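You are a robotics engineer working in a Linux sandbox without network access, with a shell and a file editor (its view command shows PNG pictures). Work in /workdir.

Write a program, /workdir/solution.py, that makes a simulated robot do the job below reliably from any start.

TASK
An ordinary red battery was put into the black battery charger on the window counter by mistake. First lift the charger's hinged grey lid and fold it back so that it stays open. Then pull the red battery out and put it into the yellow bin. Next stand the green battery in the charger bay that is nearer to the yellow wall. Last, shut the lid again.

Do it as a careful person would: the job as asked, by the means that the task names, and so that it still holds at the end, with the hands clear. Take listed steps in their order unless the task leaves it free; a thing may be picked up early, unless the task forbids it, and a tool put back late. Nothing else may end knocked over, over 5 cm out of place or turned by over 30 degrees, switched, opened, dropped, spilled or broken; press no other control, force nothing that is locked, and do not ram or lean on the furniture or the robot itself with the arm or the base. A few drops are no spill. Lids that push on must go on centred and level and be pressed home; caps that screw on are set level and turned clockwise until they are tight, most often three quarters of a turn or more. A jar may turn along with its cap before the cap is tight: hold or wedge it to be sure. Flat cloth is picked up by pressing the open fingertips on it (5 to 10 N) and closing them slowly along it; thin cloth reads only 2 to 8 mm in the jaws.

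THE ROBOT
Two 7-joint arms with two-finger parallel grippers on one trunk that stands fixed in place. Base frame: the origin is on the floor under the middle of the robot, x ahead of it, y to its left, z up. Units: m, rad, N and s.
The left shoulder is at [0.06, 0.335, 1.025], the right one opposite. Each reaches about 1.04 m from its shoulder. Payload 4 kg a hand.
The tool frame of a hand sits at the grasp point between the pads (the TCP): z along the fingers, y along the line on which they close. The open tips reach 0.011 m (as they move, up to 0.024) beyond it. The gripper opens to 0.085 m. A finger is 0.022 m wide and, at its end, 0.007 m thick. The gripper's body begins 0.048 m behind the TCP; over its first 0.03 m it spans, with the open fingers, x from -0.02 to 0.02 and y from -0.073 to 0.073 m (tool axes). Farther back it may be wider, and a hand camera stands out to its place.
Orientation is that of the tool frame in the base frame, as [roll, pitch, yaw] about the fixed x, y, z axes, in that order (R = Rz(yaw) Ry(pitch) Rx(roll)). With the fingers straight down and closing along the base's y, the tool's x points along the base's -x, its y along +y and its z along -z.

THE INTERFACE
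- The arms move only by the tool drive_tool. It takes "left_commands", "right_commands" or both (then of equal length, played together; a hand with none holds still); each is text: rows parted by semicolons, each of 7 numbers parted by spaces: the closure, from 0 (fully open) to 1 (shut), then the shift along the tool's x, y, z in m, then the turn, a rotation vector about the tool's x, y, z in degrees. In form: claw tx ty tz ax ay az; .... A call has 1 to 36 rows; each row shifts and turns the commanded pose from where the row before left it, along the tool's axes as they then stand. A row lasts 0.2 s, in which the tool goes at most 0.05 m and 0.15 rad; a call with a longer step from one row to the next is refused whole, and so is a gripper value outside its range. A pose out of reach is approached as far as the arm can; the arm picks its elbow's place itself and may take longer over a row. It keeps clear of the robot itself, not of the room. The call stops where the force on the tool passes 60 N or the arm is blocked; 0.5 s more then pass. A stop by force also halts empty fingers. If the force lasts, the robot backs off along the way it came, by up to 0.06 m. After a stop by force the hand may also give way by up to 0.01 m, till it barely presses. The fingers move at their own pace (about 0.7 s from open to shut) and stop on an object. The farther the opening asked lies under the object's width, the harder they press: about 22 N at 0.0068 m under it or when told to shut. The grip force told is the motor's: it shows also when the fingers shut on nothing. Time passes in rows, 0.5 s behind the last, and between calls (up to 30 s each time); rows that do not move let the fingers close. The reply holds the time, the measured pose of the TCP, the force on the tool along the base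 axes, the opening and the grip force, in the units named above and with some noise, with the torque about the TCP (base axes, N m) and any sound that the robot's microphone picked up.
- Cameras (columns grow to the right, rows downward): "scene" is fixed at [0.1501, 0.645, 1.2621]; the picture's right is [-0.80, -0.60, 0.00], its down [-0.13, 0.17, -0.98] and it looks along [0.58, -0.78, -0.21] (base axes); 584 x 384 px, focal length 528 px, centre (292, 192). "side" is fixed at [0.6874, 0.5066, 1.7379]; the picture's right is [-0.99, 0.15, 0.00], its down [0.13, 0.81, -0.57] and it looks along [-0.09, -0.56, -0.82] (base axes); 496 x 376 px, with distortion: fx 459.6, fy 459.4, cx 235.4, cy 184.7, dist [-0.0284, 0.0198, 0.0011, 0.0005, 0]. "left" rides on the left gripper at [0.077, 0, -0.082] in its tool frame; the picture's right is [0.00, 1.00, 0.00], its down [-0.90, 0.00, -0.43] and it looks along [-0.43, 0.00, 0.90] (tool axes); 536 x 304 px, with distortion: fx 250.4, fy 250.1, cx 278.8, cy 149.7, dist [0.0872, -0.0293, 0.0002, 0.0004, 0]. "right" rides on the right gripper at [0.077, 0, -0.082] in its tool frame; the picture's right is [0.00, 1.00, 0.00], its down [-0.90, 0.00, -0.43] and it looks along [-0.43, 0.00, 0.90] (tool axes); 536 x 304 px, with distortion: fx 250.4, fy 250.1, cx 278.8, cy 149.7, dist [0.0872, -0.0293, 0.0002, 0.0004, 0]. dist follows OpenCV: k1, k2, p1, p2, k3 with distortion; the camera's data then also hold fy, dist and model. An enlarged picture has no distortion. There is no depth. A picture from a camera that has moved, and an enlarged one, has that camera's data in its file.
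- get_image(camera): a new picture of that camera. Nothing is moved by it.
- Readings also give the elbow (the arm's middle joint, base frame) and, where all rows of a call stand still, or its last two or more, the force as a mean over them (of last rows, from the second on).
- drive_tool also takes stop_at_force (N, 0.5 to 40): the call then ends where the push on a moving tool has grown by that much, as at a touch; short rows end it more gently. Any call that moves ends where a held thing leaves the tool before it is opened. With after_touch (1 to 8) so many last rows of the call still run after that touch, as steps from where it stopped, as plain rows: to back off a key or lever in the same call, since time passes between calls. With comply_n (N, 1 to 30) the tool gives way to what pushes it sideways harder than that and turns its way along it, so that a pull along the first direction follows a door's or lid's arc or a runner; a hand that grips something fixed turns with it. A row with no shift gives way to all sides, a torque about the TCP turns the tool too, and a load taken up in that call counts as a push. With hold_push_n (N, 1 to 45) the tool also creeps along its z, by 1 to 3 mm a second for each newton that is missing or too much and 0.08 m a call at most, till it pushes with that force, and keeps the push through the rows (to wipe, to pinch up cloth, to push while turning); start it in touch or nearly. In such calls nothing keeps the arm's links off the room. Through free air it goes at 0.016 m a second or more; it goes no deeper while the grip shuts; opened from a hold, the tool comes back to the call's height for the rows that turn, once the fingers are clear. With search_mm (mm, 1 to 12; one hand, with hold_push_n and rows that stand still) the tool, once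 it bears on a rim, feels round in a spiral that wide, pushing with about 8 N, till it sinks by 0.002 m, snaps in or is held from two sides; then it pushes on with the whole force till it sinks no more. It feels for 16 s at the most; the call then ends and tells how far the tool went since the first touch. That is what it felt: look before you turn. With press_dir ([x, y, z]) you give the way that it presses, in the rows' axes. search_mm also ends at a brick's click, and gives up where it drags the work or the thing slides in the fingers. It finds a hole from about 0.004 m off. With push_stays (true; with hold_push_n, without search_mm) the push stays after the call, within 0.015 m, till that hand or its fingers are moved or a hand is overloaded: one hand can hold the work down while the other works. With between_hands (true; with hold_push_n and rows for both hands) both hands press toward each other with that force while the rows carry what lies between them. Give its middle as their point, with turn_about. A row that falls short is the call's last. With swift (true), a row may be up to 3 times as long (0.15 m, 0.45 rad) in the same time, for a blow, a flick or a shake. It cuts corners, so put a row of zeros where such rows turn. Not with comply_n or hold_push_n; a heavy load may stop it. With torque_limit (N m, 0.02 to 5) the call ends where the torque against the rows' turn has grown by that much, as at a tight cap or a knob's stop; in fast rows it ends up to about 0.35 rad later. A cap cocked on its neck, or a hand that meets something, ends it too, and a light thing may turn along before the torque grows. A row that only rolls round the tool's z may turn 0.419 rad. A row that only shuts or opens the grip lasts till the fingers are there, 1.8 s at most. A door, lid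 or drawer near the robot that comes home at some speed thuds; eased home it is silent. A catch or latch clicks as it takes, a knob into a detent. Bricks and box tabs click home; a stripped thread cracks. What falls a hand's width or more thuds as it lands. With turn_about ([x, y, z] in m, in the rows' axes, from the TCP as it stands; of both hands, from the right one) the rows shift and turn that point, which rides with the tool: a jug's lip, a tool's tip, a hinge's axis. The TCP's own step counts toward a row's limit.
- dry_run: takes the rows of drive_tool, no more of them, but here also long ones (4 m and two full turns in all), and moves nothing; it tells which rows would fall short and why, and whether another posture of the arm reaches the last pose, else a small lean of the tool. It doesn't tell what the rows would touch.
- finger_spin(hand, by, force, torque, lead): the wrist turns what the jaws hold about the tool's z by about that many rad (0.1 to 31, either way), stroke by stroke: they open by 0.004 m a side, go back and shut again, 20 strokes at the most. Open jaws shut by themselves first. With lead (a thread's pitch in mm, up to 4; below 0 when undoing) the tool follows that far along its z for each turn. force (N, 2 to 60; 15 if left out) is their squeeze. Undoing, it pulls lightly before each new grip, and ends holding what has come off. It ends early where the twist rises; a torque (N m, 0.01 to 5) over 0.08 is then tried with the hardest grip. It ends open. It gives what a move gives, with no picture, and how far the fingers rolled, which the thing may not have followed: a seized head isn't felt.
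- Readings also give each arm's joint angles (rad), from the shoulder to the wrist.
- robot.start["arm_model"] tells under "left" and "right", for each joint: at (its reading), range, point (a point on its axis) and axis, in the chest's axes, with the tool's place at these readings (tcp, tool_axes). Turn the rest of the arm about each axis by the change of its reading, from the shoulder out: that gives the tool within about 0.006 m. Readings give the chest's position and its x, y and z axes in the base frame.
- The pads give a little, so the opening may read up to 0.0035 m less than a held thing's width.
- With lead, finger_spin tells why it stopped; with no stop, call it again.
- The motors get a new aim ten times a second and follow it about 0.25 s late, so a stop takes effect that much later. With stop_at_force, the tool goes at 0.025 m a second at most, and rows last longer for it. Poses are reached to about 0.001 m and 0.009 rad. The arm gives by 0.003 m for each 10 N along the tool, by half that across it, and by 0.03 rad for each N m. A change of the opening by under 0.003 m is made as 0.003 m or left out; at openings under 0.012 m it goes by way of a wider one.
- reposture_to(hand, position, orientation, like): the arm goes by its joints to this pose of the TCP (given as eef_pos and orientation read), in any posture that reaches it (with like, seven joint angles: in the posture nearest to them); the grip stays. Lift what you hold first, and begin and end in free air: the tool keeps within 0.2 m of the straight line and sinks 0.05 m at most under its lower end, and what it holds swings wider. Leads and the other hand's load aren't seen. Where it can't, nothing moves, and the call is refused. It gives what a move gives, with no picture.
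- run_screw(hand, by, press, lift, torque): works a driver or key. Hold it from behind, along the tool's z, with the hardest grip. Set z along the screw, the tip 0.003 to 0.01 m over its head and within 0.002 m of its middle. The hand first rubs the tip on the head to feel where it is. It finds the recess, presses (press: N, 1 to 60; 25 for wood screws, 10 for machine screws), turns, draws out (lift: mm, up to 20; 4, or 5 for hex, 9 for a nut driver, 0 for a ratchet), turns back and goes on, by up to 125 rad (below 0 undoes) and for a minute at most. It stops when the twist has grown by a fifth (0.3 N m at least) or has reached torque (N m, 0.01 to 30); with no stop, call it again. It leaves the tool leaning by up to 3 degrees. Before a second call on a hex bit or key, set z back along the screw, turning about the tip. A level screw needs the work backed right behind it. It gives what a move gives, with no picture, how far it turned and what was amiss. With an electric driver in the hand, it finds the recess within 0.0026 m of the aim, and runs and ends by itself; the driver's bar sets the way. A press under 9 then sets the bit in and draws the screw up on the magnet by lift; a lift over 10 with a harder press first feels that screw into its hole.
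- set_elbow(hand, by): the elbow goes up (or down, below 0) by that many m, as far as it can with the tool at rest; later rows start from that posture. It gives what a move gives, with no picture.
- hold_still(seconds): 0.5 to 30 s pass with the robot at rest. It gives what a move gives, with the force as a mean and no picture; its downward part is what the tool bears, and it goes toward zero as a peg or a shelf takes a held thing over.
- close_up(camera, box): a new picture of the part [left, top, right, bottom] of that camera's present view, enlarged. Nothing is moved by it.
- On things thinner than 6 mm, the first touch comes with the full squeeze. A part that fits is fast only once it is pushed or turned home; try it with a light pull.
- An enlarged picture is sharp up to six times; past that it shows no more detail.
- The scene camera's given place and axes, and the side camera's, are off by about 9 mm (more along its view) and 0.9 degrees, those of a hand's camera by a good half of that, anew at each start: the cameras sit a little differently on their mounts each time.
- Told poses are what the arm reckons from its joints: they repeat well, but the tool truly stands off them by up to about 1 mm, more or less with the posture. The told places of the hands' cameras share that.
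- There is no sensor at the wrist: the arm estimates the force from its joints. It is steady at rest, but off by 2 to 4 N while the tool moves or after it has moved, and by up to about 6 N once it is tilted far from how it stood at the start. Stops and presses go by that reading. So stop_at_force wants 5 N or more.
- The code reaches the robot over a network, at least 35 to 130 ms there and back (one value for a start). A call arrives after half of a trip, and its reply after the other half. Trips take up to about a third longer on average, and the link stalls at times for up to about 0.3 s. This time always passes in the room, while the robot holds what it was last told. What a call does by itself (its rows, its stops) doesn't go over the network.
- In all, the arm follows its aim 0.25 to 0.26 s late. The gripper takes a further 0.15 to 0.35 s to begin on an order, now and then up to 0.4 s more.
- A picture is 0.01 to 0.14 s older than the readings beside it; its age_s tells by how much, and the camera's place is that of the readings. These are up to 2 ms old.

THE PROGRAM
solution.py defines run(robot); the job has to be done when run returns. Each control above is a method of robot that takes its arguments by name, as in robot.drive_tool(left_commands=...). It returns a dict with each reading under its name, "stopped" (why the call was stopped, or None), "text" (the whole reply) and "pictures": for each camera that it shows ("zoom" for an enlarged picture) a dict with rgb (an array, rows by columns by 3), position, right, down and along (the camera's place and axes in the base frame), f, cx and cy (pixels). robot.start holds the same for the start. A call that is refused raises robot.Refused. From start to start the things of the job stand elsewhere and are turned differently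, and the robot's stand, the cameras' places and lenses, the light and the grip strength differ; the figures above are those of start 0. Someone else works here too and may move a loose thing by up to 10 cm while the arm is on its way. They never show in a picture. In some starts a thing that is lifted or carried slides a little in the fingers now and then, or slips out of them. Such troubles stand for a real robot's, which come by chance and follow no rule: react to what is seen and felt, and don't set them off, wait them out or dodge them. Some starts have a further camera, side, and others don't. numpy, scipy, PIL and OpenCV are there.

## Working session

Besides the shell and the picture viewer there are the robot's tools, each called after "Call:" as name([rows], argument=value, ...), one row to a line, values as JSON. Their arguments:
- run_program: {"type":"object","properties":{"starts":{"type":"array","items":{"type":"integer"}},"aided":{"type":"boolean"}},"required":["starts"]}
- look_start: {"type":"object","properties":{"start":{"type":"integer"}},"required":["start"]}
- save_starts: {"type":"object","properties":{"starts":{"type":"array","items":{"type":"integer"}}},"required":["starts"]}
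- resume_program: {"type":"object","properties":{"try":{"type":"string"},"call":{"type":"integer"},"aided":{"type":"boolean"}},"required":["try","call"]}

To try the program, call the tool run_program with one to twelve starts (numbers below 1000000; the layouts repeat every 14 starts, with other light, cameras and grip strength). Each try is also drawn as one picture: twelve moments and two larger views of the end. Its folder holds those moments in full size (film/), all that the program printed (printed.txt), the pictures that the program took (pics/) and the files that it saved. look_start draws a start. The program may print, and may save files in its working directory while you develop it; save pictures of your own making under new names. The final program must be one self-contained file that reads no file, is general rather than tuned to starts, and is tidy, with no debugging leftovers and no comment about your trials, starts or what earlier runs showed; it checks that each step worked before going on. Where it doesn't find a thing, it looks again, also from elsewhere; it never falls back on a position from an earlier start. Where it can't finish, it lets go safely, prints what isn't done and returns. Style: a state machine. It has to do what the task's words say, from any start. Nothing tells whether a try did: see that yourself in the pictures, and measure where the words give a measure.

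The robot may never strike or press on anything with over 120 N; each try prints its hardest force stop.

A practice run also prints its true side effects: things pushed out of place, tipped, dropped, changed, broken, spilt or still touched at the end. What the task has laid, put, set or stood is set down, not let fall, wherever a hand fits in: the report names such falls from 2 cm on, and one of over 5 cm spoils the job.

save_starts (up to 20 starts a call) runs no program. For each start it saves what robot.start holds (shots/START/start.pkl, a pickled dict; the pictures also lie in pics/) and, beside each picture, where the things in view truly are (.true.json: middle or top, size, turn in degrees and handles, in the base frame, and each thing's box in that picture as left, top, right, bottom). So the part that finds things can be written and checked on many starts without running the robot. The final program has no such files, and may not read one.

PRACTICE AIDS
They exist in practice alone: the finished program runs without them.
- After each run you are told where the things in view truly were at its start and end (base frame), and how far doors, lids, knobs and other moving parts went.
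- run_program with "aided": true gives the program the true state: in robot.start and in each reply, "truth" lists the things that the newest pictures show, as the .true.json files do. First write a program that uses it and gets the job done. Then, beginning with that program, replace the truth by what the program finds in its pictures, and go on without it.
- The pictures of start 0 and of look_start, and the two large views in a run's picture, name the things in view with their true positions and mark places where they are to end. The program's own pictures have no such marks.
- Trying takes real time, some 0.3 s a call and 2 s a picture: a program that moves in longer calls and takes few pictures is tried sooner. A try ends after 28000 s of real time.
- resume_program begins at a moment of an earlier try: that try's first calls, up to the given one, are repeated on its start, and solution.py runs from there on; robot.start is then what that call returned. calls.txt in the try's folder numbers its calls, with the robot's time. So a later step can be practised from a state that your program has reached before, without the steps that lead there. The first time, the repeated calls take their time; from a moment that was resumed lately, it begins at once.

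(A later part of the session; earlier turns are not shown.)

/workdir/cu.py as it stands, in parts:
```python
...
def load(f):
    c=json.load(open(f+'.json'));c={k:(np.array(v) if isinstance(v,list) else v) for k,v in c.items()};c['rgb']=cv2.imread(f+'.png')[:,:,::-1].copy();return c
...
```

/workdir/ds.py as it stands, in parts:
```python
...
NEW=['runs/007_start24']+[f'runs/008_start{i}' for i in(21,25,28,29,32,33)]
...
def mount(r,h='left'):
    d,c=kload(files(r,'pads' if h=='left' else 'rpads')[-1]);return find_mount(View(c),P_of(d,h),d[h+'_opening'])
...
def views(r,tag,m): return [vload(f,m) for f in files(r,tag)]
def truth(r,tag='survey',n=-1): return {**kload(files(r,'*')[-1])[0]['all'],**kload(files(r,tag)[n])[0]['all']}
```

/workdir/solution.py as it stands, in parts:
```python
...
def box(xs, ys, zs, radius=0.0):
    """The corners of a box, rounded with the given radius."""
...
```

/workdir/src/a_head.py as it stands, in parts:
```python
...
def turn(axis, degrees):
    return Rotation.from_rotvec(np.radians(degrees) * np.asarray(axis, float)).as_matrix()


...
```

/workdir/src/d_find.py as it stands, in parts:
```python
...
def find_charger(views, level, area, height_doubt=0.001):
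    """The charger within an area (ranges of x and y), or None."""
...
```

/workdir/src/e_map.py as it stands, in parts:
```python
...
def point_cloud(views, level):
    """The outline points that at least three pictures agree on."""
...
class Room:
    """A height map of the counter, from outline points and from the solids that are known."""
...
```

```bash
cd /workdir && cat exp.py exp2.py
```

```text
import json
def run(robot):
    try: job(robot)
    except StopIteration: pass
def job(robot):
    a=Arm(robot,'left');b=Arm(robot,'right')
    T={};N=[0]
    def upd(r):
        for t in r.get('truth',[]): T[t['name']]=t
    upd(robot.start)
    def keep(r,tag):
        upd(r);N[0]+=1
        d={k:v for k,v in r.items() if k!='pictures'}
        pc=dict(list(r['pictures'].values())[0]);im=pc.pop('rgb');d['pic']=pc;d['all']=dict(T)
        cv2.imwrite(f'k{N[0]:02d}_{tag}.png',im[:,:,::-1]);pickle.dump(d,open(f'k{N[0]:02d}_{tag}.pkl','wb'))
    def see(tag,cam='left'):
        r=a.look(cam);keep(r,tag);log('   ',tag,'lid',T['battery charger lid']['now'],[(t['name'][:12],t['centre'],t['tilt']) for t in r['truth'] if t['name'] in('battery','battery charger','rechargeable battery','parts bin')])
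    def zoom(tag,P,half,cam='left'):
        arm=a if cam=='left' else b
        c=arm.p+arm.R@[.077,0,-.082];ax=arm.R@np.array([[0,1,0],[-.903,0,-.43],[-.43,0,.903]]).T
        d=(P-c)@ax;u=278.8+250*d[0]/d[2];v=149.7+250*d[1]/d[2];h=250*half/d[2]
        box=[int(max(0,u-h*1.76)),int(max(0,v-h)),int(min(536,u+h*1.76)),int(min(304,v+h))]
        try: keep(robot.close_up(camera=cam,box=box),tag)
        except robot.Refused as e: log('refused',e)
    def C(n): return np.array(T[n]['centre'])
    def inhand(n):
        log('      inhand',np.round((C(n)-a.p)@a.R*1000,1),T[n]['tilt'])
        if a.r['left_opening']<.015:
            log('DROPPED',n);a.claw=0
            a.go([a.p[0]-.05,a.p[1],1.15],aim(50));see('lost');see('lostscene','scene')
            a.go([.48,0,1.25],aim(50,0,0));see('survey')
            a.go([.5,.25,1.25],aim(50,0,0));see('survey')
            P=C(n)
            if P[2]>.8:
                a.go(P+[-.08,0,.2],aim(50));see('lying');zoom('lyingz',C(n),.05)
                a.go(P+[-.03,-.06,.18],aim(45,15));see('lying');zoom('lyingz',C(n),.05)
            print('dropped',n,T[n]['centre'],T[n]['tilt'])
            raise StopIteration
    def settle(p,R):
        for k in range(3):
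            if np.linalg.norm(a.p-p)<.0005: break
            a.go(p,R,'settle')
    a.go([.42,.25,1.25],aim(0,0,90))
    a.go([.45,.28,1.25],aim(50,0,0));see('survey');zoom('padsopen',a.p+a.R@[.011,0,0],.032)
    a.grip(.05);zoom('pads50',a.p+a.R@[.011,0,.005],.022)
    a.claw=1
    a.go([.48,.05,1.25],aim(50,0,0));see('survey');zoom('padsshut',a.p+a.R@[.011,0,.005],.02)
    H=np.array(T['battery charger lid']['pivot'])
    a.go(H+[-.2,0,.17],aim(50));see('lidfar');zoom('lidfarz',H+[-.06,0,-.02],.075)
    H=np.array(T['battery charger lid']['pivot'])
    R=aim(65)
    def tip(deg,side,gap=0,r=.1):
        t=np.radians(deg);u=np.array([-np.cos(t),0,np.sin(t)]);n=np.array([np.sin(t),0,np.cos(t)])
        return H+u*r+n*(-.004+side*(.004+gap))-R[:,2]*.024+side*R[:,0]*.011
    a.go(tip(0,-1,.008)-R[:,2]*.05+UP*.01,R,'pre');see('lidnear');zoom('lidnearz',H+[-.06,0,-.02],.06)
    H=np.array(T['battery charger lid']['pivot'])
    a.go(tip(0,-1,.008),R,'tab',stop_at_force=10)
    a.path([(tip(x,-1),R) for x in np.linspace(0,100,21)[1:]],'open')
    a.go(a.p-R[:,2]*.06,R);see('opened')
    Rb=aim(45,-10)
    B=C('battery');off=Rot.from_euler('z',-10,degrees=True).apply([-.009,0,.026])
    a.claw=1-.05/.085
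    a.go(B+off+[-.06,0,.03],Rb);see('red');zoom('redz',B+[.01,-.03,-.01],.065)
    B=C('battery');zoom('redtop',B+[0,0,.025],.025)
    G=B+off
    a.go(G+[0,0,.04],Rb);settle(G+[0,0,.04],Rb);see('redover')
    a.go(G,Rb,'at',stop_at_force=10)
    a.grip(0);see('redheld');inhand('battery')
    a.go(G+UP*.07,Rb,'pull');see('redup');inhand('battery');zoom('redupz',a.p+a.R@[.007,0,.006],.03)
    P=C('parts bin')
    a.go(P+[-.05,0,.2],aim(45,-20),'carry');see('bin');inhand('battery')
    P=C('parts bin')
    a.go(P+[0,0,.12],aim(30,-20),'carry');see('binover');inhand('battery')
    a.go(P+[0,0,.03],aim(30,-20),'down')
    a.go(P+[0,0,0],aim(30,-20),'touch',stop_at_force=6);see('inbin');inhand('battery')
    a.grip(.05);a.go(P+[-.03,0,.2],aim(30,-20));see('binned')
    a.go([.48,0,1.25],aim(50,0,0));see('survey')
    a.go([.5,.25,1.25],aim(50,0,0));see('survey')
    G=C('rechargeable battery');hd=0
    if G[0]>.7 and G[1]>H[1]+.06: hd=25
    if G[0]>.7 and G[1]<H[1]: hd=-15
    Rg=aim(45,hd);off=Rot.from_euler('z',hd,degrees=True).apply([-.009,0,.026])
    a.go(G+[-.06,0,.16],Rg);see('greenfar')
    G=C('rechargeable battery')
    a.go(G+off+[0,0,.06],Rg);see('greennear')
    G=C('rechargeable battery');zoom('greennearz',G+[0,0,.01],.035)
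    a.go(G+off,Rg,'at',stop_at_force=8)
    a.grip(0);see('greenheld');inhand('rechargeable battery');zoom('greenheldz',a.p+a.R@[.007,0,.006],.03)
    a.go(G+off+UP*.13,Rg,'lift');see('greenup');inhand('rechargeable battery')
    S=np.array(T['battery charger first bay']['top'])
    a.go(S+[-.07,0,.11],Rb,'carry');see('bay');inhand('rechargeable battery');zoom('bayz',S+[.01,-.03,.01],.065)
    S=np.array(T['battery charger first bay']['top'])
    b.go([.45,-.15,1.2],aim(20,120))
    b.go(S+[-.1,-.24,.17],aim(70,65));see('right','right');zoom('rightz',a.p,.1,'right')
    d=C('rechargeable battery')-a.p
    goal=S+[0,0,.025]-d
    a.go(goal+UP*.03,Rb,'over');settle(goal+UP*.03,Rb);see('over');inhand('rechargeable battery');zoom('overz',a.p+a.R@[.007,0,.006],.03)
    see('rightover','right');zoom('rightoverz',a.p-UP*.035,.05,'right')
    goal=S+[0,0,.025]-(C('rechargeable battery')-a.p);settle(goal+UP*.03,Rb)
    a.go(goal-UP*.003,Rb,'insert',stop_at_force=6);see('in');inhand('rechargeable battery')
    a.grip(.045);a.go(a.p+UP*.05,Rb);a.go(a.p+[-.06,0,0],Rb);see('stood');zoom('stoodz',S+[.01,-.03,.01],.065);see('rightstood','right')
    b.go([.45,-.2,1.2],aim(50,80))
    a.claw=1;R=aim(62,-12);H=np.array(T['battery charger lid']['pivot'])
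    p0=tip(100,1,0,.108)+R[:,0]*.008
    a.go(p0-R[:,2]*.08,R);see('lidopen')
    a.go(p0+R[:,2]*.03,R,'behind')
    a.path([(tip(x,1,0,.096),R) for x in np.linspace(112,64,9)],'shut');see('half')
    a.path([(tip(x,1,0,.096),R) for x in np.linspace(60,4,15)],'shut')
    a.go(tip(-3,1,0,.096),R,'home',stop_at_force=5)
    a.go(a.p+[-.06,0,.05],R);see('shut');zoom('shutz',H+[-.06,0,-.02],.07)
    a.go([.55,.2,1.2],aim(45));see('end')
    a.grip(.05);a.go([.62,.2,1.2],aim(90));b.go([.5,-.1,1.13],aim(115,90));see('geom','right')
    a.go([.62,.2,1.2],aim(90,0,90));see('geom','right')
    print('lid',T['battery charger lid']['now'],[(n[:8],T[n]['centre'],T[n]['tilt']) for n in('battery','rechargeable battery','battery charger')])
def run(robot):
    robot=Rec(robot);T=robot.T
    a,b=Arm(robot,'left'),Arm(robot,'right')
    P=lambda p,R:Pose(np.array(p,float),R)
    C=lambda n:np.array(T[n]['centre'])
    def tag(t): robot.tag=t
    rng=np.random.default_rng(int(abs(robot.start['right_eef_pos'][1])*1e4)+int(robot.start['pictures']['left']['rgb'].sum())%1000)
    def home(p,R):
        a.reading=robot.reposture_to(hand='left',position=list(p),orientation=list(Rotation.from_matrix(R).as_euler('xyz')),like=[0,.2,0,1.7,0,.8,0])
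    b.claw=a.claw=1-.04/.085
    b.move(P([.36,-.4,1.22],aim(20,100)))
    tag('rpads');b.look();b.zoom(b.pose.world(box((.011,.011),(-.034,.034),(-.025,.03))))
    home([.45,.32,1.22],aim(50));a.grip(.04)
    tag('pads');a.look();a.zoom(a.pose.world(box((.011,.011),(-.034,.034),(-.025,.03))))
    a.claw=0
    def survey(t,full):
        tag(t)
        for x,ys in((.47,(.34,.24,.14,.04,-.06)),(.58,(-.06,.04,.14,.24,.34))):
            for y in ys if full else ys[::2]:
                a.move(P([x,y,1.22],aim(50 if x<.5 else 42,0)));a.look()
    survey('survey',1)
    def inspect(n,t):
        tag(t);c=C(n)
        for h in(-40,0,40):
            R=aim(55,h);along=R@a.camera.axes[:,2];up=R@a.camera.axes[:,1]
            cam=c-along*.3+up*.05
            a.move(P(cam-R@a.camera.place,R));a.look();a.zoom(C(n)+box(*[(-.035,.035)]*3))
    G='rechargeable battery';inspect(G,'standing')
    H=np.array(T['battery charger lid']['pivot']);R=aim(65)
    def tip(deg,side,gap=0,r=.103):
        t=np.radians(deg);u=np.array([-np.cos(t),0,np.sin(t)]);n=np.array([np.sin(t),0,np.cos(t)])
        return P(H+u*r+n*(-.004+side*(.004+gap))-R[:,2]*.024+side*R[:,0]*.011,R)
    a.claw=1;tag('lid');pre=tip(0,-1,.008).shifted(-R[:,2]*.05)
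    a.move(pre.shifted(Z*.12),pre,tip(0,-1,.008),*[tip(x,-1) for x in np.linspace(0,100,21)[1:]]);a.move(a.pose.shifted(-R[:,2]*.06))
    for n in('battery',G):
        tag('pick');a.claw=1-.05/.085;c=C(n);hd=-10 if n=='battery' else (-15 if c[1]<H[1]+.02 else 20) if c[0]>.7 else 0
        g=P(c+turn(Z,hd)@[-.013,0,.026],aim(35 if n==G else 45,hd))
        a.move(a.pose.shifted(Z*(1.12-a.pose.place[2])),g.shifted(Z*(1.12-g.place[2])),g.shifted(Z*.07));a.look();g=g.shifted(C(n)-c);a.move(g.shifted(Z*.07),g.shifted(Z*.03));a.move(g,stop_at_force=6);a.grip(0);a.move(g.shifted(Z*.15))
        spot=np.array([H[0]-rng.uniform(.17,.25),H[1]+rng.uniform(-.06,.04),1.03]) if n==G else np.array([H[0]-rng.uniform(.14,.18),H[1]+rng.uniform(-.1,.05),1.03])
        R2=aim(rng.uniform(55,65),rng.uniform(-30,10))@turn(Z,rng.choice([-1,1])*rng.uniform(20,60))
        a.move(P(spot+Z*.1,R2),P(spot,R2));a.grip(.085);a.move(a.pose.shifted(Z*.12));a.move(P([.5,.25,1.22],aim(50)));a.reading=robot.set_elbow(hand='left',by=.3);home([.47,.3,1.22],aim(50))
        survey('lostred' if n=='battery' else 'lostgreen',0)
        if C(n)[2]>.8: inspect(n,'lyingred' if n=='battery' else 'lyinggreen')
        
```

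```bash
cd /workdir && cat ds.py && ls runs/008_start21 | head -80 | tr '\n' ' ' && cat runs/008_start21/log.txt | cut -c1-220 | head -50
```

```text
from dv import *
import time,os
def use(*letters):
    S={};exec(src(*letters),S);return S
S=use();globals().update(S)
NEW=['runs/007_start24']+[f'runs/008_start{i}' for i in(21,25,28,29,32,33)]
def files(r,tag): return sorted(glob.glob(f'{r}/k*_{tag}.png'))
def P_of(d,h='left'): return Pose(*pose(d,h))
def mount(r,h='left'):
    d,c=kload(files(r,'pads' if h=='left' else 'rpads')[-1]);return find_mount(View(c),P_of(d,h),d[h+'_opening'])
def vload(f,m,h='left'):
    d,c=kload(f);v=View(c,m);v.hide([P_of(d,h).world(q) for q in finger_parts(max(d[h+'_opening'],0))],int(.015*v.f));v.d=d;return v
def views(r,tag,m): return [vload(f,m) for f in files(r,tag)]
def truth(r,tag='survey',n=-1): return {**kload(files(r,'*')[-1])[0]['all'],**kload(files(r,tag)[n])[0]['all']}
calls.txt film film.png k001_rpads.pkl k001_rpads.png k002_rpads.pkl k002_rpads.png k003_pads.pkl k003_pads.png k004_pads.pkl k004_pads.png k005_survey.pkl k005_survey.png k006_survey.pkl k006_survey.png k007_survey.pkl k007_survey.png k008_survey.pkl k008_survey.png k009_survey.pkl k009_survey.png k010_survey.pkl k010_survey.png k011_survey.pkl k011_survey.png k012_survey.pkl k012_survey.png k013_survey.pkl k013_survey.png k014_survey.pkl k014_survey.png k015_standing.pkl k015_standing.png k016_standing.pkl k016_standing.png k017_standing.pkl k017_standing.png k018_standing.pkl k018_standing.png k019_standing.pkl k019_standing.png k020_standing.pkl k020_standing.png k021_pick.pkl k021_pick.png k022_lostred.pkl k022_lostred.png k023_lostred.pkl k023_lostred.png k024_lostred.pkl k024_lostred.png k025_lostred.pkl k025_lostred.png k026_lostred.pkl k026_lostred.png k027_lostred.pkl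 k027_lostred.png k028_lyingred.pkl k028_lyingred.png k029_lyingred.pkl k029_lyingred.png k030_lyingred.pkl k030_lyingred.png k031_lyingred.pkl k031_lyingred.png k032_lyingred.pkl k032_lyingred.png k033_lyingred.pkl k033_lyingred.png k034_pick.pkl k034_pick.png k035_lostgreen.pkl k035_lostgreen.png k036_lostgreen.pkl k036_lostgreen.png k037_lostgreen.pkl k037_lostgreen.png k038_lostgreen.pkl k038_lostgreen.png k039_lostgreen.pkl 3.0 x r [ 0.3605 -0.4006  1.2203] t20 h100 F[0.5, -1.4, 0.5] o0.0396 g0.0 q[-0.1  0.1  0.5  1.2 -0.4  2.   2.2] e[ 0.12 -0.34  1.44]   
12.1 rpads l [0.4502 0.3198 1.2203] t50 h-0 F[0.3, 2.0, 0.9] o0.0851 g0.0 q[-0.  -0.4 -0.   1.9  0.   0.7 -0. ] e[-0.1   0.33  1.41] reposture_to {'hand': 'left', 'position': [0.45, 0.32, 1.22], 'orientation': [np.float6
13.7 rpads l [0.4503 0.3199 1.2201] t50 h-0 F[0.2, 2.1, 0.9] o0.0396 g0.0 q[-0.  -0.4 -0.   1.9  0.   0.7 -0. ] e[-0.1   0.33  1.41]   
15.1 survey l [0.4697 0.3402 1.2198] t50 h0 F[0.0, 1.3, -0.2] o0.0849 g0.0 q[ 0.  -0.3  0.   1.9 -0.   0.7  0. ] e[-0.08  0.34  1.42]   
16.3 survey l [0.4697 0.2397 1.2198] t50 h0 F[0.7, -0.7, 0.3] o0.0849 g0.0 q[-0.1 -0.3 -0.4  1.9  0.2  0.7 -0.4] e[-0.07  0.32  1.42]   
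17.5 survey l [0.4694 0.1405 1.2208] t50 h-0 F[-1.5, 3.3, 0.7] o0.0849 g0.1 q[-0.3 -0.2 -0.9  1.8  0.4  0.8 -0.8] e[-0.04  0.3   1.43]   
19.2 survey l [0.47   0.04   1.2201] t50 h-0 F[1.1, 2.2, 0.7] o0.0849 g0.1 q[-0.1  0.2 -1.4  1.6  1.1  1.3 -1.4] e[0.16 0.34 1.43]   
20.4 survey l [ 0.4698 -0.0602  1.2191] t50 h0 F[1.4, 3.7, 2.0] o0.0849 g0.2 q[ 0.5  0.5 -1.2  1.3  1.3  1.6 -1.5] e[0.23 0.25 1.4 ]   
21.9 survey l [ 0.5795 -0.0606  1.2206] t42 h0 F[-0.8, -1.2, 0.2] o0.0849 g0.0 q[ 0.4  0.7 -1.1  0.9  1.3  1.6 -1.2] e[0.29 0.23 1.36]   
23.1 survey l [0.5801 0.0405 1.22  ] t42 h-0 F[-0.7, 0.9, 0.4] o0.0849 g0.0 q[ 0.   0.5 -1.3  1.2  1.2  1.4 -1.2] e[0.26 0.33 1.39]   
24.3 survey l [0.5805 0.1401 1.2202] t42 h-0 F[1.3, -0.8, -2.8] o0.0849 g0.1 q[-0.4  0.4 -1.5  1.4  1.1  1.3 -1. ] e[0.21 0.41 1.41]   
25.6 survey l [0.5795 0.2395 1.2197] t42 h-0 F[-0.2, 1.4, -0.4] o0.0849 g0.1 q[-0.9  0.5 -1.7  1.5  1.   1.2 -0.9] e[0.17 0.47 1.41]   
26.9 survey l [0.5797 0.3402 1.2206] t42 h-0 F[-0.2, -1.7, -0.4] o0.0849 g0.0 q[-1.1  0.6 -1.9  1.5  1.   1.2 -0.7] e[0.14 0.54 1.38]   
29.1 standing l [0.6668 0.4057 1.0333] t55 h-40 F[-0.9, 1.7, 2.7] o0.0849 g0.0 q[-1.1  1.4 -1.9  1.6  1.2  1.   0.2] e[0.22 0.71 1.1 ]   
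31.7 standing l [0.626  0.2959 1.0343] t55 h0 F[0.0, 1.4, 0.5] o0.0849 g0.1 q[-0.8  1.  -1.7  2.1  2.   1.2 -1.6] e[0.29 0.59 1.26]   
33.8 standing l [0.6656 0.1873 1.0337] t55 h40 F[1.8, 0.0, 1.3] o0.0849 g0.0 q[ 0.   0.9 -1.2  1.5  1.8  1.8 -2. ] e[0.4  0.32 1.28]   
41.1 lid l [0.8863 0.1698 1.0795] t65 h-0 F[1.3, 3.6, -1.4] o0.0 g20.3 q[-0.2  1.1 -1.3  1.2  2.1  0.9 -1.3] e[0.41 0.42 1.23]   
42.2 lid l [0.832  0.1698 1.1046] t65 h-0 F[0.4, 0.4, 0.8] o0.0 g21.2 q[-0.3  1.  -1.3  1.4  2.1  1.  -1.4] e[0.39 0.44 1.26]   
44.4 pick l [0.825  0.2012 1.0369] t45 h-10 F[0.4, -0.4, 0.7] o0.0504 g0.1 q[-0.4  1.  -1.4  1.2  1.5  1.  -0.8] e[0.39 0.47 1.24]   
45.6 pick l [0.8257 0.2027 0.9956] t45 h-10 F[-0.8, -0.6, -0.1] o0.0504 g0.0 q[-0.4  1.1 -1.3  1.3  1.6  0.9 -0.9] e[0.4  0.47 1.23]   
47.3 pick l [0.8249 0.202  0.9659] t45 h-10 F[-1.5, 0.9, 2.6] o0.0504 g0.1 q[-0.4  1.1 -1.3  1.3  1.6  0.9 -0.9] e[0.4  0.48 1.22]  {'stop_at_force': 6} 
49.2 pick l [0.8248 0.2019 0.966 ] t45 h-10 F[-1.3, 1.0, 2.9] o0.0255 g26.1 q[-0.4  1.1 -1.3  1.3  1.6  0.9 -0.9] e[0.4  0.48 1.22]   
51.5 pick l [0.8253 0.204  1.1159] t45 h-10 F[-1.4, -0.8, -1.4] o0.0255 g26.5 q[-0.3  1.  -1.4  1.   1.4  1.1 -0.6] e[0.38 0.45 1.27]   
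54.1 pick l [0.7445 0.2002 1.0295] t57 h-8 F[1.8, 1.6, -1.7] o0.0255 g25.3 q[-0.5  0.9 -1.4  1.7  2.   0.9 -0.6] e[0.34 0.5  1.28]   
55.7 pick l [0.7448 0.2006 1.03  ] t57 h-8 F[1.4, 0.2, 0.1] o0.0849 g0.1 q[-0.5  0.9 -1.3  1.7  2.   0.9 -0.6] e[0.34 0.5  1.28]   
57.1 pick l [0.7438 0.201  1.1503] t57 h-8 F[-1.0, 1.5, 1.3] o0.0849 g0.1 q[-0.5  0.8 -1.5  1.5  1.6  0.9 -0.3] e[0.3  0.49 1.33]   
60.0 pick l [0.5003 0.2499 1.2193] t50 h0 F[-0.8, 2.2, -0.9] o0.0849 g0.0 q[-1.3  0.5 -2.2  1.8  1.2  1.2 -1.2] e[0.11 0.52 1.4 ]   
62.3 pick l [0.5003 0.25   1.2193] t50 h0 F[-2.0, 1.2, -0.6] o0.0849 g0.1 q[-2.   0.3 -2.6  1.8  0.7  0.8 -0.8] e[-0.    0.42  1.43] set_elbow {'hand': 'left', 'by': 0.3} 
69.2 pick l [0.4702 0.2998 1.2201] t50 h-0 F[1.4, 0.2, 0.6] o0.0849 g0.0 q[ 0.  -0.3 -0.1  1.9  0.1  0.7 -0.1] e[-0.08  0.34  1.42] reposture_to {'hand': 'left', 'position': [0.47, 0.3, 1.22], 'orientation': [np.float64(
70.3 lostred l [0.4698 0.3402 1.2204] t50 h-0 F[-0.2, 1.3, -0.1] o0.0849 g0.1 q[ 0.1 -0.3  0.1  1.9  0.   0.7  0. ] e[-0.08  0.34  1.42]   
72.3 lostred l [0.4713 0.1399 1.2196] t50 h0 F[1.0, 1.6, -0.4] o0.0849 g0.1 q[-0.3 -0.2 -0.9  1.7  0.5  0.8 -0.8] e[-0.02  0.32  1.44]   
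75.0 lostred l [ 0.469  -0.0594  1.2201] t50 h0 F[-0.8, -2.0, 0.1] o0.0849 g0.2 q[ 0.5  0.4 -1.1  1.3  1.2  1.5 -1.5] e[0.22 0.26 1.41]   
77.2 lostred l [ 0.5798 -0.0609  1.2201] t42 h-0 F[-0.2, 2.5, -0.3] o0.0849 g0.1 q[ 0.5  0.6 -1.   0.9  1.2  1.5 -1.2] e[0.28 0.23 1.37]   
79.1 lostred l [0.5805 0.1403 1.2205] t42 h0 F[0.8, -0.2, 0.6] o0.0849 g0.1 q[-0.4  0.3 -1.3  1.4  0.9  1.2 -1. ] e[0.18 0.39 1.42]   
81.1 lostred l [0.5805 0.3408 1.2193] t42 h0 F[1.0, 1.4, 0.3] o0.0849 g0.1 q[-1.2  0.4 -1.8  1.5  0.8  1.1 -0.6] e[0.1  0.49 1.41]   
83.1 lyingred l [0.5997 0.2725 1.0223] t55 h-40 F[-1.5, 2.1, -0.2] o0.0849 g0.0 q[-1.2  1.  -1.6  2.   1.2  0.4 -0.2] e[0.19 0.66 1.25]   
87.0 lyingred l [0.5594 0.1652 1.0225] t55 h0 F[1.0, 0.5, 0.5] o0.0849 g0.1 q[ 1.4  0.3  1.   2.2 -0.9 -0.2  0.5] e[0.09 0.2  1.42]   
89.6 lyingred l [0.5971 0.0559 1.0222] t55 h40 F[0.6, -0.3, -0.4] o0.0849 g0.0 q[ 1.5  1.4  2.   1.4 -0.9  1.3 -0.7] e[ 0.11 -0.08  1.08]   
93.5 pick l [0.7836 0.2905 0.9994] t35 h20 F[-0.5, 0.4, -1.2] o0.0499 g0.0 q[ 0.7  1.   1.5  1.2 -1.1  1.1  0.2] e[0.34 0.09 1.23]   
94.9 pick l [0.7839 0.2902 0.9605] t35 h20 F[-0.7, -0.7, 0.0] o0.0499 g0.1 q[ 0.8  1.1  1.5  1.3 -1.2  1.   0.2] e[0.34 0.08 1.21]   
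96.8 pick l [0.7835 0.2907 0.9313] t35 h19 F[-0.7, 0.3, -0.9] o0.0499 g0.1 q[ 0.8  1.1  1.4  1.3 -1.2  0.9  0.2] e[0.34 0.07 1.2 ]  {'stop_at_force': 6} 
98.5 pick l [0.7835 0.2909 0.9313] t35 h20 F[-0.9, 0.5, -0.8] o0.026 g25.8 q[ 0.8  1.1  1.4  1.3 -1.2  0.9  0.2] e[0.34 0.07 1.2 ]   
100.8 pick l [0.7855 0.291  1.0797] t35 h20 F[0.7, 0.8, -1.9] o0.026 g25.5 q[ 0.7  1.   1.5  1.  -1.1  1.2  0.1] e[0.34 0.11 1.25]   
104.3 pick l [0.6837 0.1163 1.0305] t63 h-3 F[0.5, 1.3, 0.7] o0.026 g26.3 q[ 1.4  0.9  1.5  2.  -2.1  0.5  2. ] e[0.14 0.   1.27]   
106.0 pick l [0.6838 0.1161 1.0305] t63 h-3 F[0.2, 1.5, 1.0] o0.0851 g0.1 q[ 1.4  0.9  1.5  2.  -2.1  0.5  2. ] e[0.14 0.   1.28]   ['heard: thud']
107.6 pick l [0.684  0.1159 1.1505] t63 h-3 F[0.7, 2.2, 1.1] o0.0851 g0.0 q[ 1.4  0.7  1.5  1.8 -1.3  0.4  1.4] e[0.11 0.07 1.36]   
109.7 pick l [0.4984 0.2494 1.2191] t50 h-0 F[0.5, 0.2, -2.4] o0.0851 g0.1 q[ 1.9  0.6  2.4  1.9 -0.9  1.   0.7] e[-0.    0.08  1.36]   
112.3 pick l [0.4992 0.2495 1.2196] t50 h0 F[0.3, 2.1, 0.3] o0.0851 g0.1 q[ 2.8  0.3  2.7  1.9 -0.1  0.7 -0.1] e[-0.05  0.27  1.43] set_elbow {'hand': 'left', 'by': 0.3} 
120.5 pick l [0.47   0.3    1.2196] t50 h-0 F[-0.4, -0.9, 1.6] o0.0851 g0.0 q[ 0.  -0.3 -0.1  1.9  0.1  0.7 -0.2] e[-0.08  0.34  1.42] reposture_to {'hand': 'left', 'position': [0.47, 0.3, 1.22], 'orientation': [np.float
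121.6 lostgreen l [0.4701 0.3401 1.2205] t50 h0 F[0.1, 0.7, -0.1] o0.0851 g0.1 q[ 0.1 -0.3  0.1  1.9  0.   0.7  0. ] e[-0.08  0.35  1.42]   
```

View /workdir/start0/pics/000_side.png

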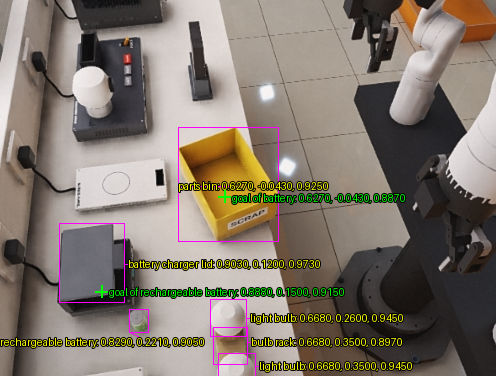

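```bash
cd /workdir && grep -n -A8 "behind" runs/006_start4/log.txt | cut -c1-200 | head -14; for i in 2 3 5 7 8 9; do grep -E "home|behind" runs/006_start$i/log.txt | cut -c1-160; done; cat dv.py | head -40; cat t8.py | head -40
```

```text
84:80.1 behind [0.9353 0.1162 1.0965] err [-0.4 -0.8 -0.8] [-0.1 -0.2  0.1] F[0.7, -1.1, 0.1] T[-0.13, 0.04, 0.06] o 0.0 g 25.9 q[ 0.04  0.93 -0.6   0.87  1.05  0.45 -0.67] []
85-82.4 shut [0.8453 0.1236 1.0848] err [0.1 0.3 0.5] [-0.1 -0.   0.1] F[0.0, 0.4, 1.6] T[-0.1, 0.1, -0.04] o 0.0 g 26.5 q[ 0.14  0.66 -0.24  1.35  1.29  0.18 -1.21] []
86-    half lid 58.8 [('battery', [0.628, -0.159, 0.897], 90), ('parts bin', [0.575, -0.14, 0.925], 0), ('rechargeable', [0.838, 0.15, 0.94], 0), ('battery char', [0.848, 0.12, 0.924], 0)]
87-86.1 shut [0.7918 0.1233 1.0052] err [ 0.2 -0.   0.5] [-0.1 -0.   0.1] F[-0.9, -0.9, 1.1] T[-0.12, -0.05, -0.01] o 0.0 g 25.8 q[ 0.    0.71 -0.49  1.64  2.31  0.41 -2.15] []
88-87.6 home [0.7908 0.1241 0.9965] err [-0.7  0.8  3.5] [-0.1  0.4 -0.2] F[-0.7, -0.1, 1.1] T[-0.21, -0.05, 0.04] o 0.0 g 30.4 q[-0.02  0.74 -0.53  1.66  2.37  0.45 -2.19] ['heard: thud', "stopped in
89-88.7  [0.7311 0.1232 1.0468] err [ 0.3 -0.9  0.3] [-0.2 -0.3 -0.1] F[-0.2, 1.4, -1.0] T[-0.25, -0.23, -0.25] o 0.0 g 26.1 q[-0.    0.54 -0.52  1.79  2.2   0.41 -2.13] []
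90-    shut lid -0.0 [('battery', [0.628, -0.159, 0.897], 90), ('parts bin', [0.575, -0.14, 0.925], 0), ('rechargeable', [0.838, 0.15, 0.94], 0), ('battery char', [0.848, 0.12, 0.924], 0)]
91-92.1  [0.551  0.1992 1.2005] err [ 1.  -0.8  0.5] [ 0.4 -0.  -0.2] F[-1.0, -0.6, 0.8] T[0.04, 0.05, 0.01] o 0.0 g 25.7 q[-0.44 -0.   -0.87  1.66  0.43  0.8  -0.63] []
92-    end lid -0.0 [('battery', [0.628, -0.159, 0.897], 90), ('parts bin', [0.575, -0.14, 0.925], 0), ('rechargeable', [0.838, 0.15, 0.94], 0), ('battery char', [0.848, 0.12, 0.924], 0)]
75.7 behind [0.9365 0.167  1.0982] err [ 0.8 -0.   0.9] [-0.   0.1  0.2] F[-0.7, -2.7, 0.2] T[0.14, -0.24, 0.22] o 0.0 g 32.3 q[ 2.87 -1.09  1.87  0.98  1.65  0
83.0 home [0.7912 0.173  0.9968] err [-0.3 -0.3  3.8] [-0.  -0.   0.1] F[-1.4, -1.9, 0.9] T[0.19, -0.29, 0.38] o 0.0 g 32.0 q[ 2.65 -1.02  1.91  1.74  2.28  0.7
85.5 behind [0.9353 0.0669 1.0995] err [-0.4 -0.1  2.2] [-0.2 -0.   0.1] F[-5.6, -2.5, 1.8] T[0.1, -0.17, 0.47] o 0.0 g 34.4 q[ 0.17  0.94 -0.46  0.78  0.94  0.
92.8 home [0.7916 0.0728 0.9963] err [ 0.1 -0.5  3.3] [ 0.2  0.3 -0.1] F[-4.8, -2.2, 4.3] T[0.12, -0.01, 0.44] o 0.0 g 33.0 q[ 0.93  0.85  0.91  1.62  0.83 -0.3
86.2 behind [0.9358 0.1675 1.099 ] err [0.1 0.5 1.7] [-0.2  0.1  0.1] F[-1.3, 3.3, -0.1] T[-0.32, -0.21, -0.39] o 0.0 g 25.7 q[-0.1   0.93 -0.73  0.93  1.13  0.
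94.8 home [0.7908 0.1732 0.9961] err [-0.7 -0.1  3.1] [0.2 0.1 0.1] F[-1.4, 2.9, 1.1] T[-0.31, -0.03, -0.2] o 0.0 g 21.6 q[-0.22  0.77 -0.71  1.7   2.39  0.48 -
86.4 behind [0.9358 0.1674 1.0983] err [0.1 0.4 1. ] [-0.1  0.3  0.1] F[-0.1, -0.6, -3.3] T[-0.26, -0.37, 0.34] o 0.0 g 35.7 q[ 0.49  0.91  0.81  0.98 -1.32  0.
93.9 home [0.791  0.1739 0.997 ] err [-0.5  0.6  4. ] [-0.  -0.2  0. ] F[-0.9, 2.1, -1.2] T[-0.23, -0.04, 0.07] o 0.0 g 34.3 q[ 0.73  0.77  0.85  1.73 -2.3   0.
86.5 behind [0.9357 0.0662 1.0985] err [ 0.  -0.8  1.2] [0.1 0.1 0. ] F[2.1, 2.5, -0.6] T[-0.44, 0.49, -0.31] o 0.0 g 30.6 q[ 0.11  0.99 -0.7   0.78  1.23  0.56
93.9 home [0.7911 0.0727 0.9969] err [-0.4 -0.6  3.9] [-0.1  0.2 -0.3] F[-0.1, 0.9, 3.9] T[-0.18, 0.33, 0.06] o 0.0 g 28.7 q[ 0.07  0.78 -0.56  1.58  2.19  0.52
83.0 behind [0.9349 0.1179 1.0984] err [-0.8  0.9  1.1] [-0.3 -0.   0. ] F[4.0, 3.9, -0.4] T[-0.26, 0.02, -0.66] o 0.0 g 15.7 q[ 2.99 -1.06  1.98  0.92  1.6   0
90.9 home [0.7911 0.1233 0.9981] err [-0.4 -0.   5.1] [ 0.1  0.5 -0.1] F[1.5, 6.0, 6.0] T[-0.39, 0.04, -0.72] o 0.0 g 18.8 q[ 2.81 -0.94  2.06  1.7   2.28  0.73
from cu import *
import glob as _g
def src(*names):
    return ''.join(open(f).read() for f in sorted(_g.glob('/workdir/src/*.py')) if not names or f.split('/')[-1][0] in names)
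RUNS=['runs/005_start0','runs/005_start1']+[f'runs/006_start{i}' for i in range(2,14)]
def kf(run,tag,n=0):
    fs=sorted(_g.glob(f'{run}/k*_{tag}.png'));return kload(fs[n]) if len(fs)>n else (None,None)
def draw(S,view,pieces,sc=1):
    im=np.clip(view.rgb,0,255).astype(np.uint8)[:,:,::-1].copy();im[view.free==0]=(im[view.free==0]*.7+np.array([60,0,0])).astype(np.uint8)
    im=cv2.resize(im,None,fx=sc,fy=sc,interpolation=cv2.INTER_CUBIC)
    if pieces:
        m=S['outline'](view,pieces)
        for u,v in S['mark_pixels'](view,pieces,m): cv2.circle(im,(int(((u+.5)*sc-.5)*8),int(((v+.5)*sc-.5)*8)),6,(255,0,255),-1,shift=3)
    return im
def tile(ims,cols,out='v/a.png',labels=None):
    H=max(i.shape[0] for i in ims);W=max(i.shape[1] for i in ims)
    rows=-(-len(ims)//cols);c=np.zeros((rows*H,cols*W,3),np.uint8)
    for k,i in enumerate(ims):
        i=i.copy()
        if labels: cv2.putText(i,str(labels[k]),(3,14),0,.5,(0,0,255),1)
        c[k//cols*H:k//cols*H+i.shape[0],k%cols*W:k%cols*W+i.shape[1]]=i
    cv2.imwrite(out,c)
from ds import *
import ba
M=pickle.load(open('m1.pkl','rb'));G='rechargeable battery';ims=[]
def V(r,tag,w,h='left',m=None,n=0):
    d,c=kf(r,tag,n);v=View(c,M[r] if m is None else m);v.tool=Pose(*ba.tool_of(v,h));v.hide([v.tool.world(q) for q in finger_parts(w)],int(.012*v.f));v.T={**kf(r,'red')[0]['all'],**d['all']};return v
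def CT(v): return Charger(np.array(v.T['battery charger']['centre'])-[0,0,.044],v.T['battery charger']['yaw']+90,v.T['battery charger lid']['now'])
rng=np.random.default_rng(0)
for r in RUNS:
    if r[-2:] in('10','t0'): continue
    d,c=kf(r,'rightover');v=View(c);mr=find_mount(v,Pose(*ba.tool_of(v,'right')),.0853)
    if mr is None: print('nomount');continue
    F=V(r,'overz',.0256);Sd=V(r,'rightoverz',.085,'right',mr);Sd.hide([F.tool.world(q) for q in finger_parts(.0256)],4)
    Fo=V(r,'over',.0256);Fo.hide([Battery(np.array(F.T[G]['centre']),Z).points()],6);So=V(r,'rightover',.085,'right',mr);So.hide([F.tool.world(q) for q in finger_parts(.0256)+BODY_PARTS]+[Battery(np.array(F.T[G]['centre']),Z).points()],4)
    cl,_=fit_charger([Fo],CT(F));cr,sr=fit_charger([So,Sd],cl,height_doubt=.003);print(r[-2:],((cl.place-cr.place)*1000).round(1),round(sr,2),end=' ')
    b0,s0=fit_battery([Sd],Battery(np.array(F.T[G]['centre']),Z),doubt=(.003,.003,.003,5,.3),hinge=F.tool.axes[:,1]);print('side only',np.degrees(b0.axis[:2]).round(1),round(s0,2),end=' ')
    Sd.origin=Sd.origin+cl.place-cr.place
    h,sup=find_held(F,Sd,F.tool,hold_high(45),'green');b=h.out_of(F.tool)
    print(((b.centre-F.T[G]['centre'])*1000).round(1),np.degrees(b.axis[:2]).round(1),F.T[G]['tilt'],round(sup,2))
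    if r[-2:] in('t6','t8','11'): ims+=[draw(S,F,b.pieces()),draw(S,Sd,b.pieces())]
tile(ims,2)
```

```bash
cd /workdir && cat > t9.py <<'EOF'
from ds import *
ims=[]
for r in NEW[:6]:
    m=mount(r);V=views(r,'survey',m);T=truth(r)
    t=time.time();P=point_cloud(V,.88);t1=time.time()-t
    room=Room(.88,P,[])
    h=room.heights[:,:,0];im=cv2.applyColorMap(np.uint8(np.clip((h-.88)/.17,0,1)*255),cv2.COLORMAP_JET);im[h==0]=255
    im=cv2.resize(im,None,fx=2,fy=2,interpolation=cv2.INTER_NEAREST)
    out=[]
    for n,o in T.items():
        if 'centre' in o and 'size' in o and o['centre'][2]>.85:
            c=np.array(o['centre']);s=np.array(o['size'])/2
            q=c+box((-s[0],s[0]),(-s[1],s[1]),(0,0))@turn(Z,o.get('turn',0) if np.isscalar(o.get('turn',0)) else 0).T
            u=((q[:,:2]-Room.CORNER)/Room.CELL*2)[:,::-1]
            cv2.polylines(im,[cv2.convexHull(np.int32(u))],True,(0,0,0),1)
    ims.append(im[130:450,180:780][::-1,::-1]);print(r,len(P),round(t1,1))
cv2.imwrite('v/a.png',np.vstack([np.hstack(ims[i:i+2]) for i in(0,2,4)]))
print({k:v for k,v in list(T.items())[0][1].items()}); print(list(T))
EOF
python3 t9.py
```

```text
runs/007_start24 14982 4.1
runs/008_start21 17784 5.5
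runs/008_start25 17508 4.6
runs/008_start28 17652 4.9
runs/008_start29 16688 3.6
runs/008_start32 19048 3.8
{'name': 'battery charger lid', 'centre': [0.853, 0.12, 0.973], 'handles': [[0.798, 0.12, 0.973]], 'moves': 'turns', 'axis': [0.0, 1.0, 0.0], 'pivot': [0.903, 0.12, 0.977], 'now': -0.0, 'shut_open': [0.0, 100.0]}
['battery charger lid', 'battery', 'parts bin', 'rechargeable battery', 'battery charger first bay', 'light bulb', 'hard disk', 'disk stand', 'bulb rack', 'cable pack', 'bulb tester test switch', 'charging pad', 'camera head', 'battery charger', 'bulb tester', 'earphone pack', 'window counter first drawer', 'window counter second drawer', 'battery charger plug', 'battery charger cord', 'bulb tester plug', 'charging pad plug', 'charging pad cord', 'bulb tester cord', 'camera recorder left key', 'camera recorder right key', 'camera recorder', 'camera recorder record key']
```

View /workdir/v/a.png

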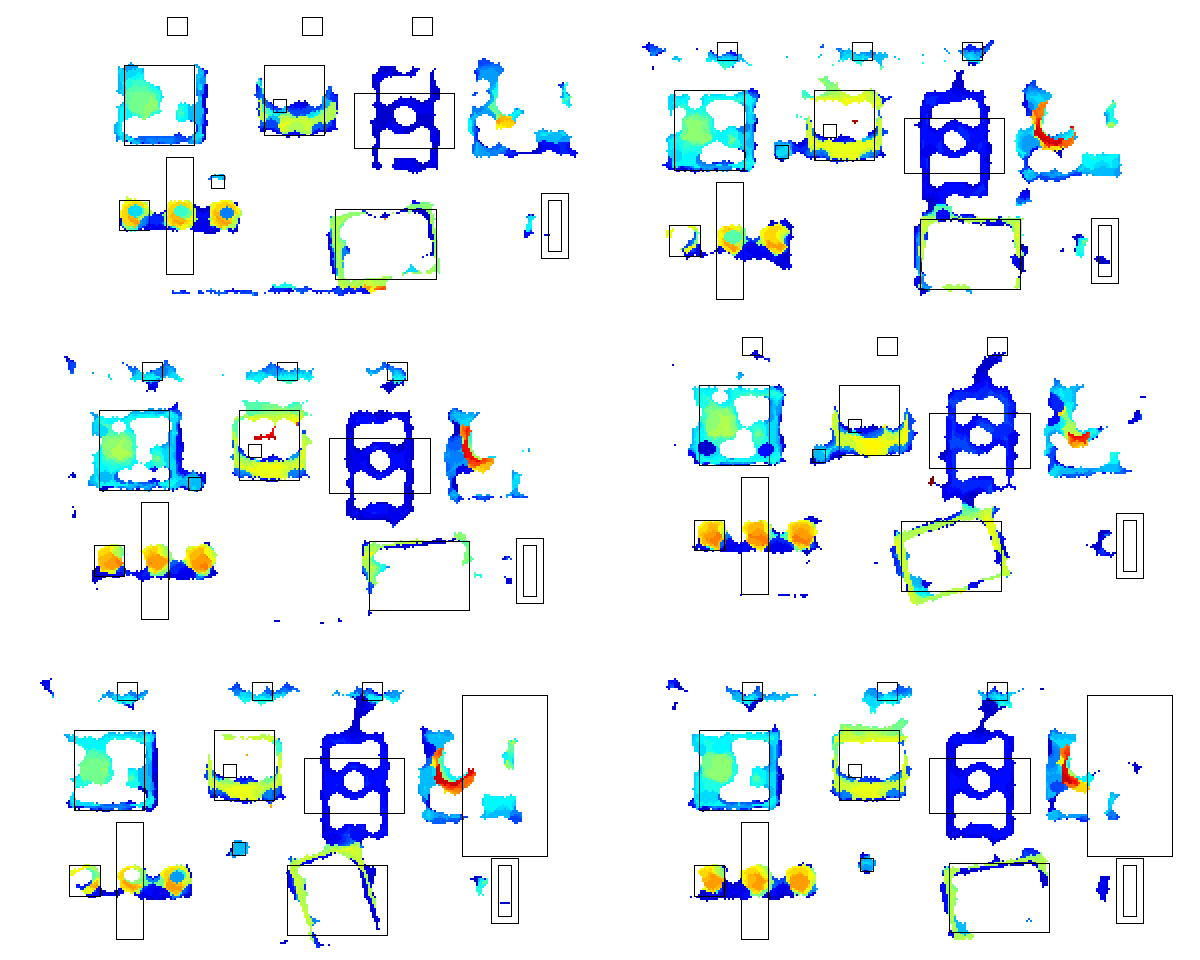

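```bash
cd /workdir && cat > t10.py <<'EOF'
from ds import *
import glob
print({tuple(np.round(pickle.load(open(f,'rb'))['chest position'],3)) for f in glob.glob('shots/*/start.pkl')})
C={}
for r in NEW:
    m=mount(r)
    for tag in('survey',):
        V=views(r,tag,m);T=truth(r,tag)
        P=point_cloud(V,.88);C[r,tag]=P
        c=find_charger(V,.88,((.5,1.05),(-.5,.6)),.01)
        print(r[-2:],(c.place-T['battery charger']['centre']+[0,0,.044]).round(4),end=' ')
        n=cKDTree(P).query_ball_point(P,.015,return_length=True)
        hi=(P[:,2]>1.012)&(P[:,1]>-.15);bulb=(P[:,2]>.97)&(P[:,2]<1.005)&(P[:,1]>.2)&(P[:,0]<.75)
        print('ghost',hi.sum(),np.percentile(n[hi],[50,90,100]) if hi.any() else '','bulb',bulb.sum(),np.percentile(n[bulb],[2,10,50]))
pickle.dump(C,open('clouds.pkl','wb'))
EOF
python3 t10.py
```

```text
{(np.float64(0.0), np.float64(0.0), np.float64(1.025))}
24 [ 0.0011 -0.0003 -0.0034] ghost 4 [15.5 16.7 17. ] bulb 876 [24.5 38.  68. ]
21 [ 0.0024  0.0004 -0.001 ] ghost 8 [8. 8. 8.] bulb 754 [13.06 30.   71.  ]
25 [ 0.0018  0.0008 -0.0014] ghost 31 [13. 14. 15.] bulb 1432 [34. 50. 96.]
28 [ 0.0028 -0.0025 -0.0003] ghost 9 [8. 9. 9.] bulb 1475 [31. 43. 90.]
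29 [ 0.0008 -0.0001 -0.0011] ghost 0  bulb 769 [17. 29. 73.]
32 [ 0.0014 -0.0003 -0.0003] ghost 0  bulb 1304 [23. 42. 89.]
33 [ 0.0015  0.0008 -0.0005] ghost 28 [ 8.5 13.  13. ] bulb 759 [22.16 32.   55.  ]
```

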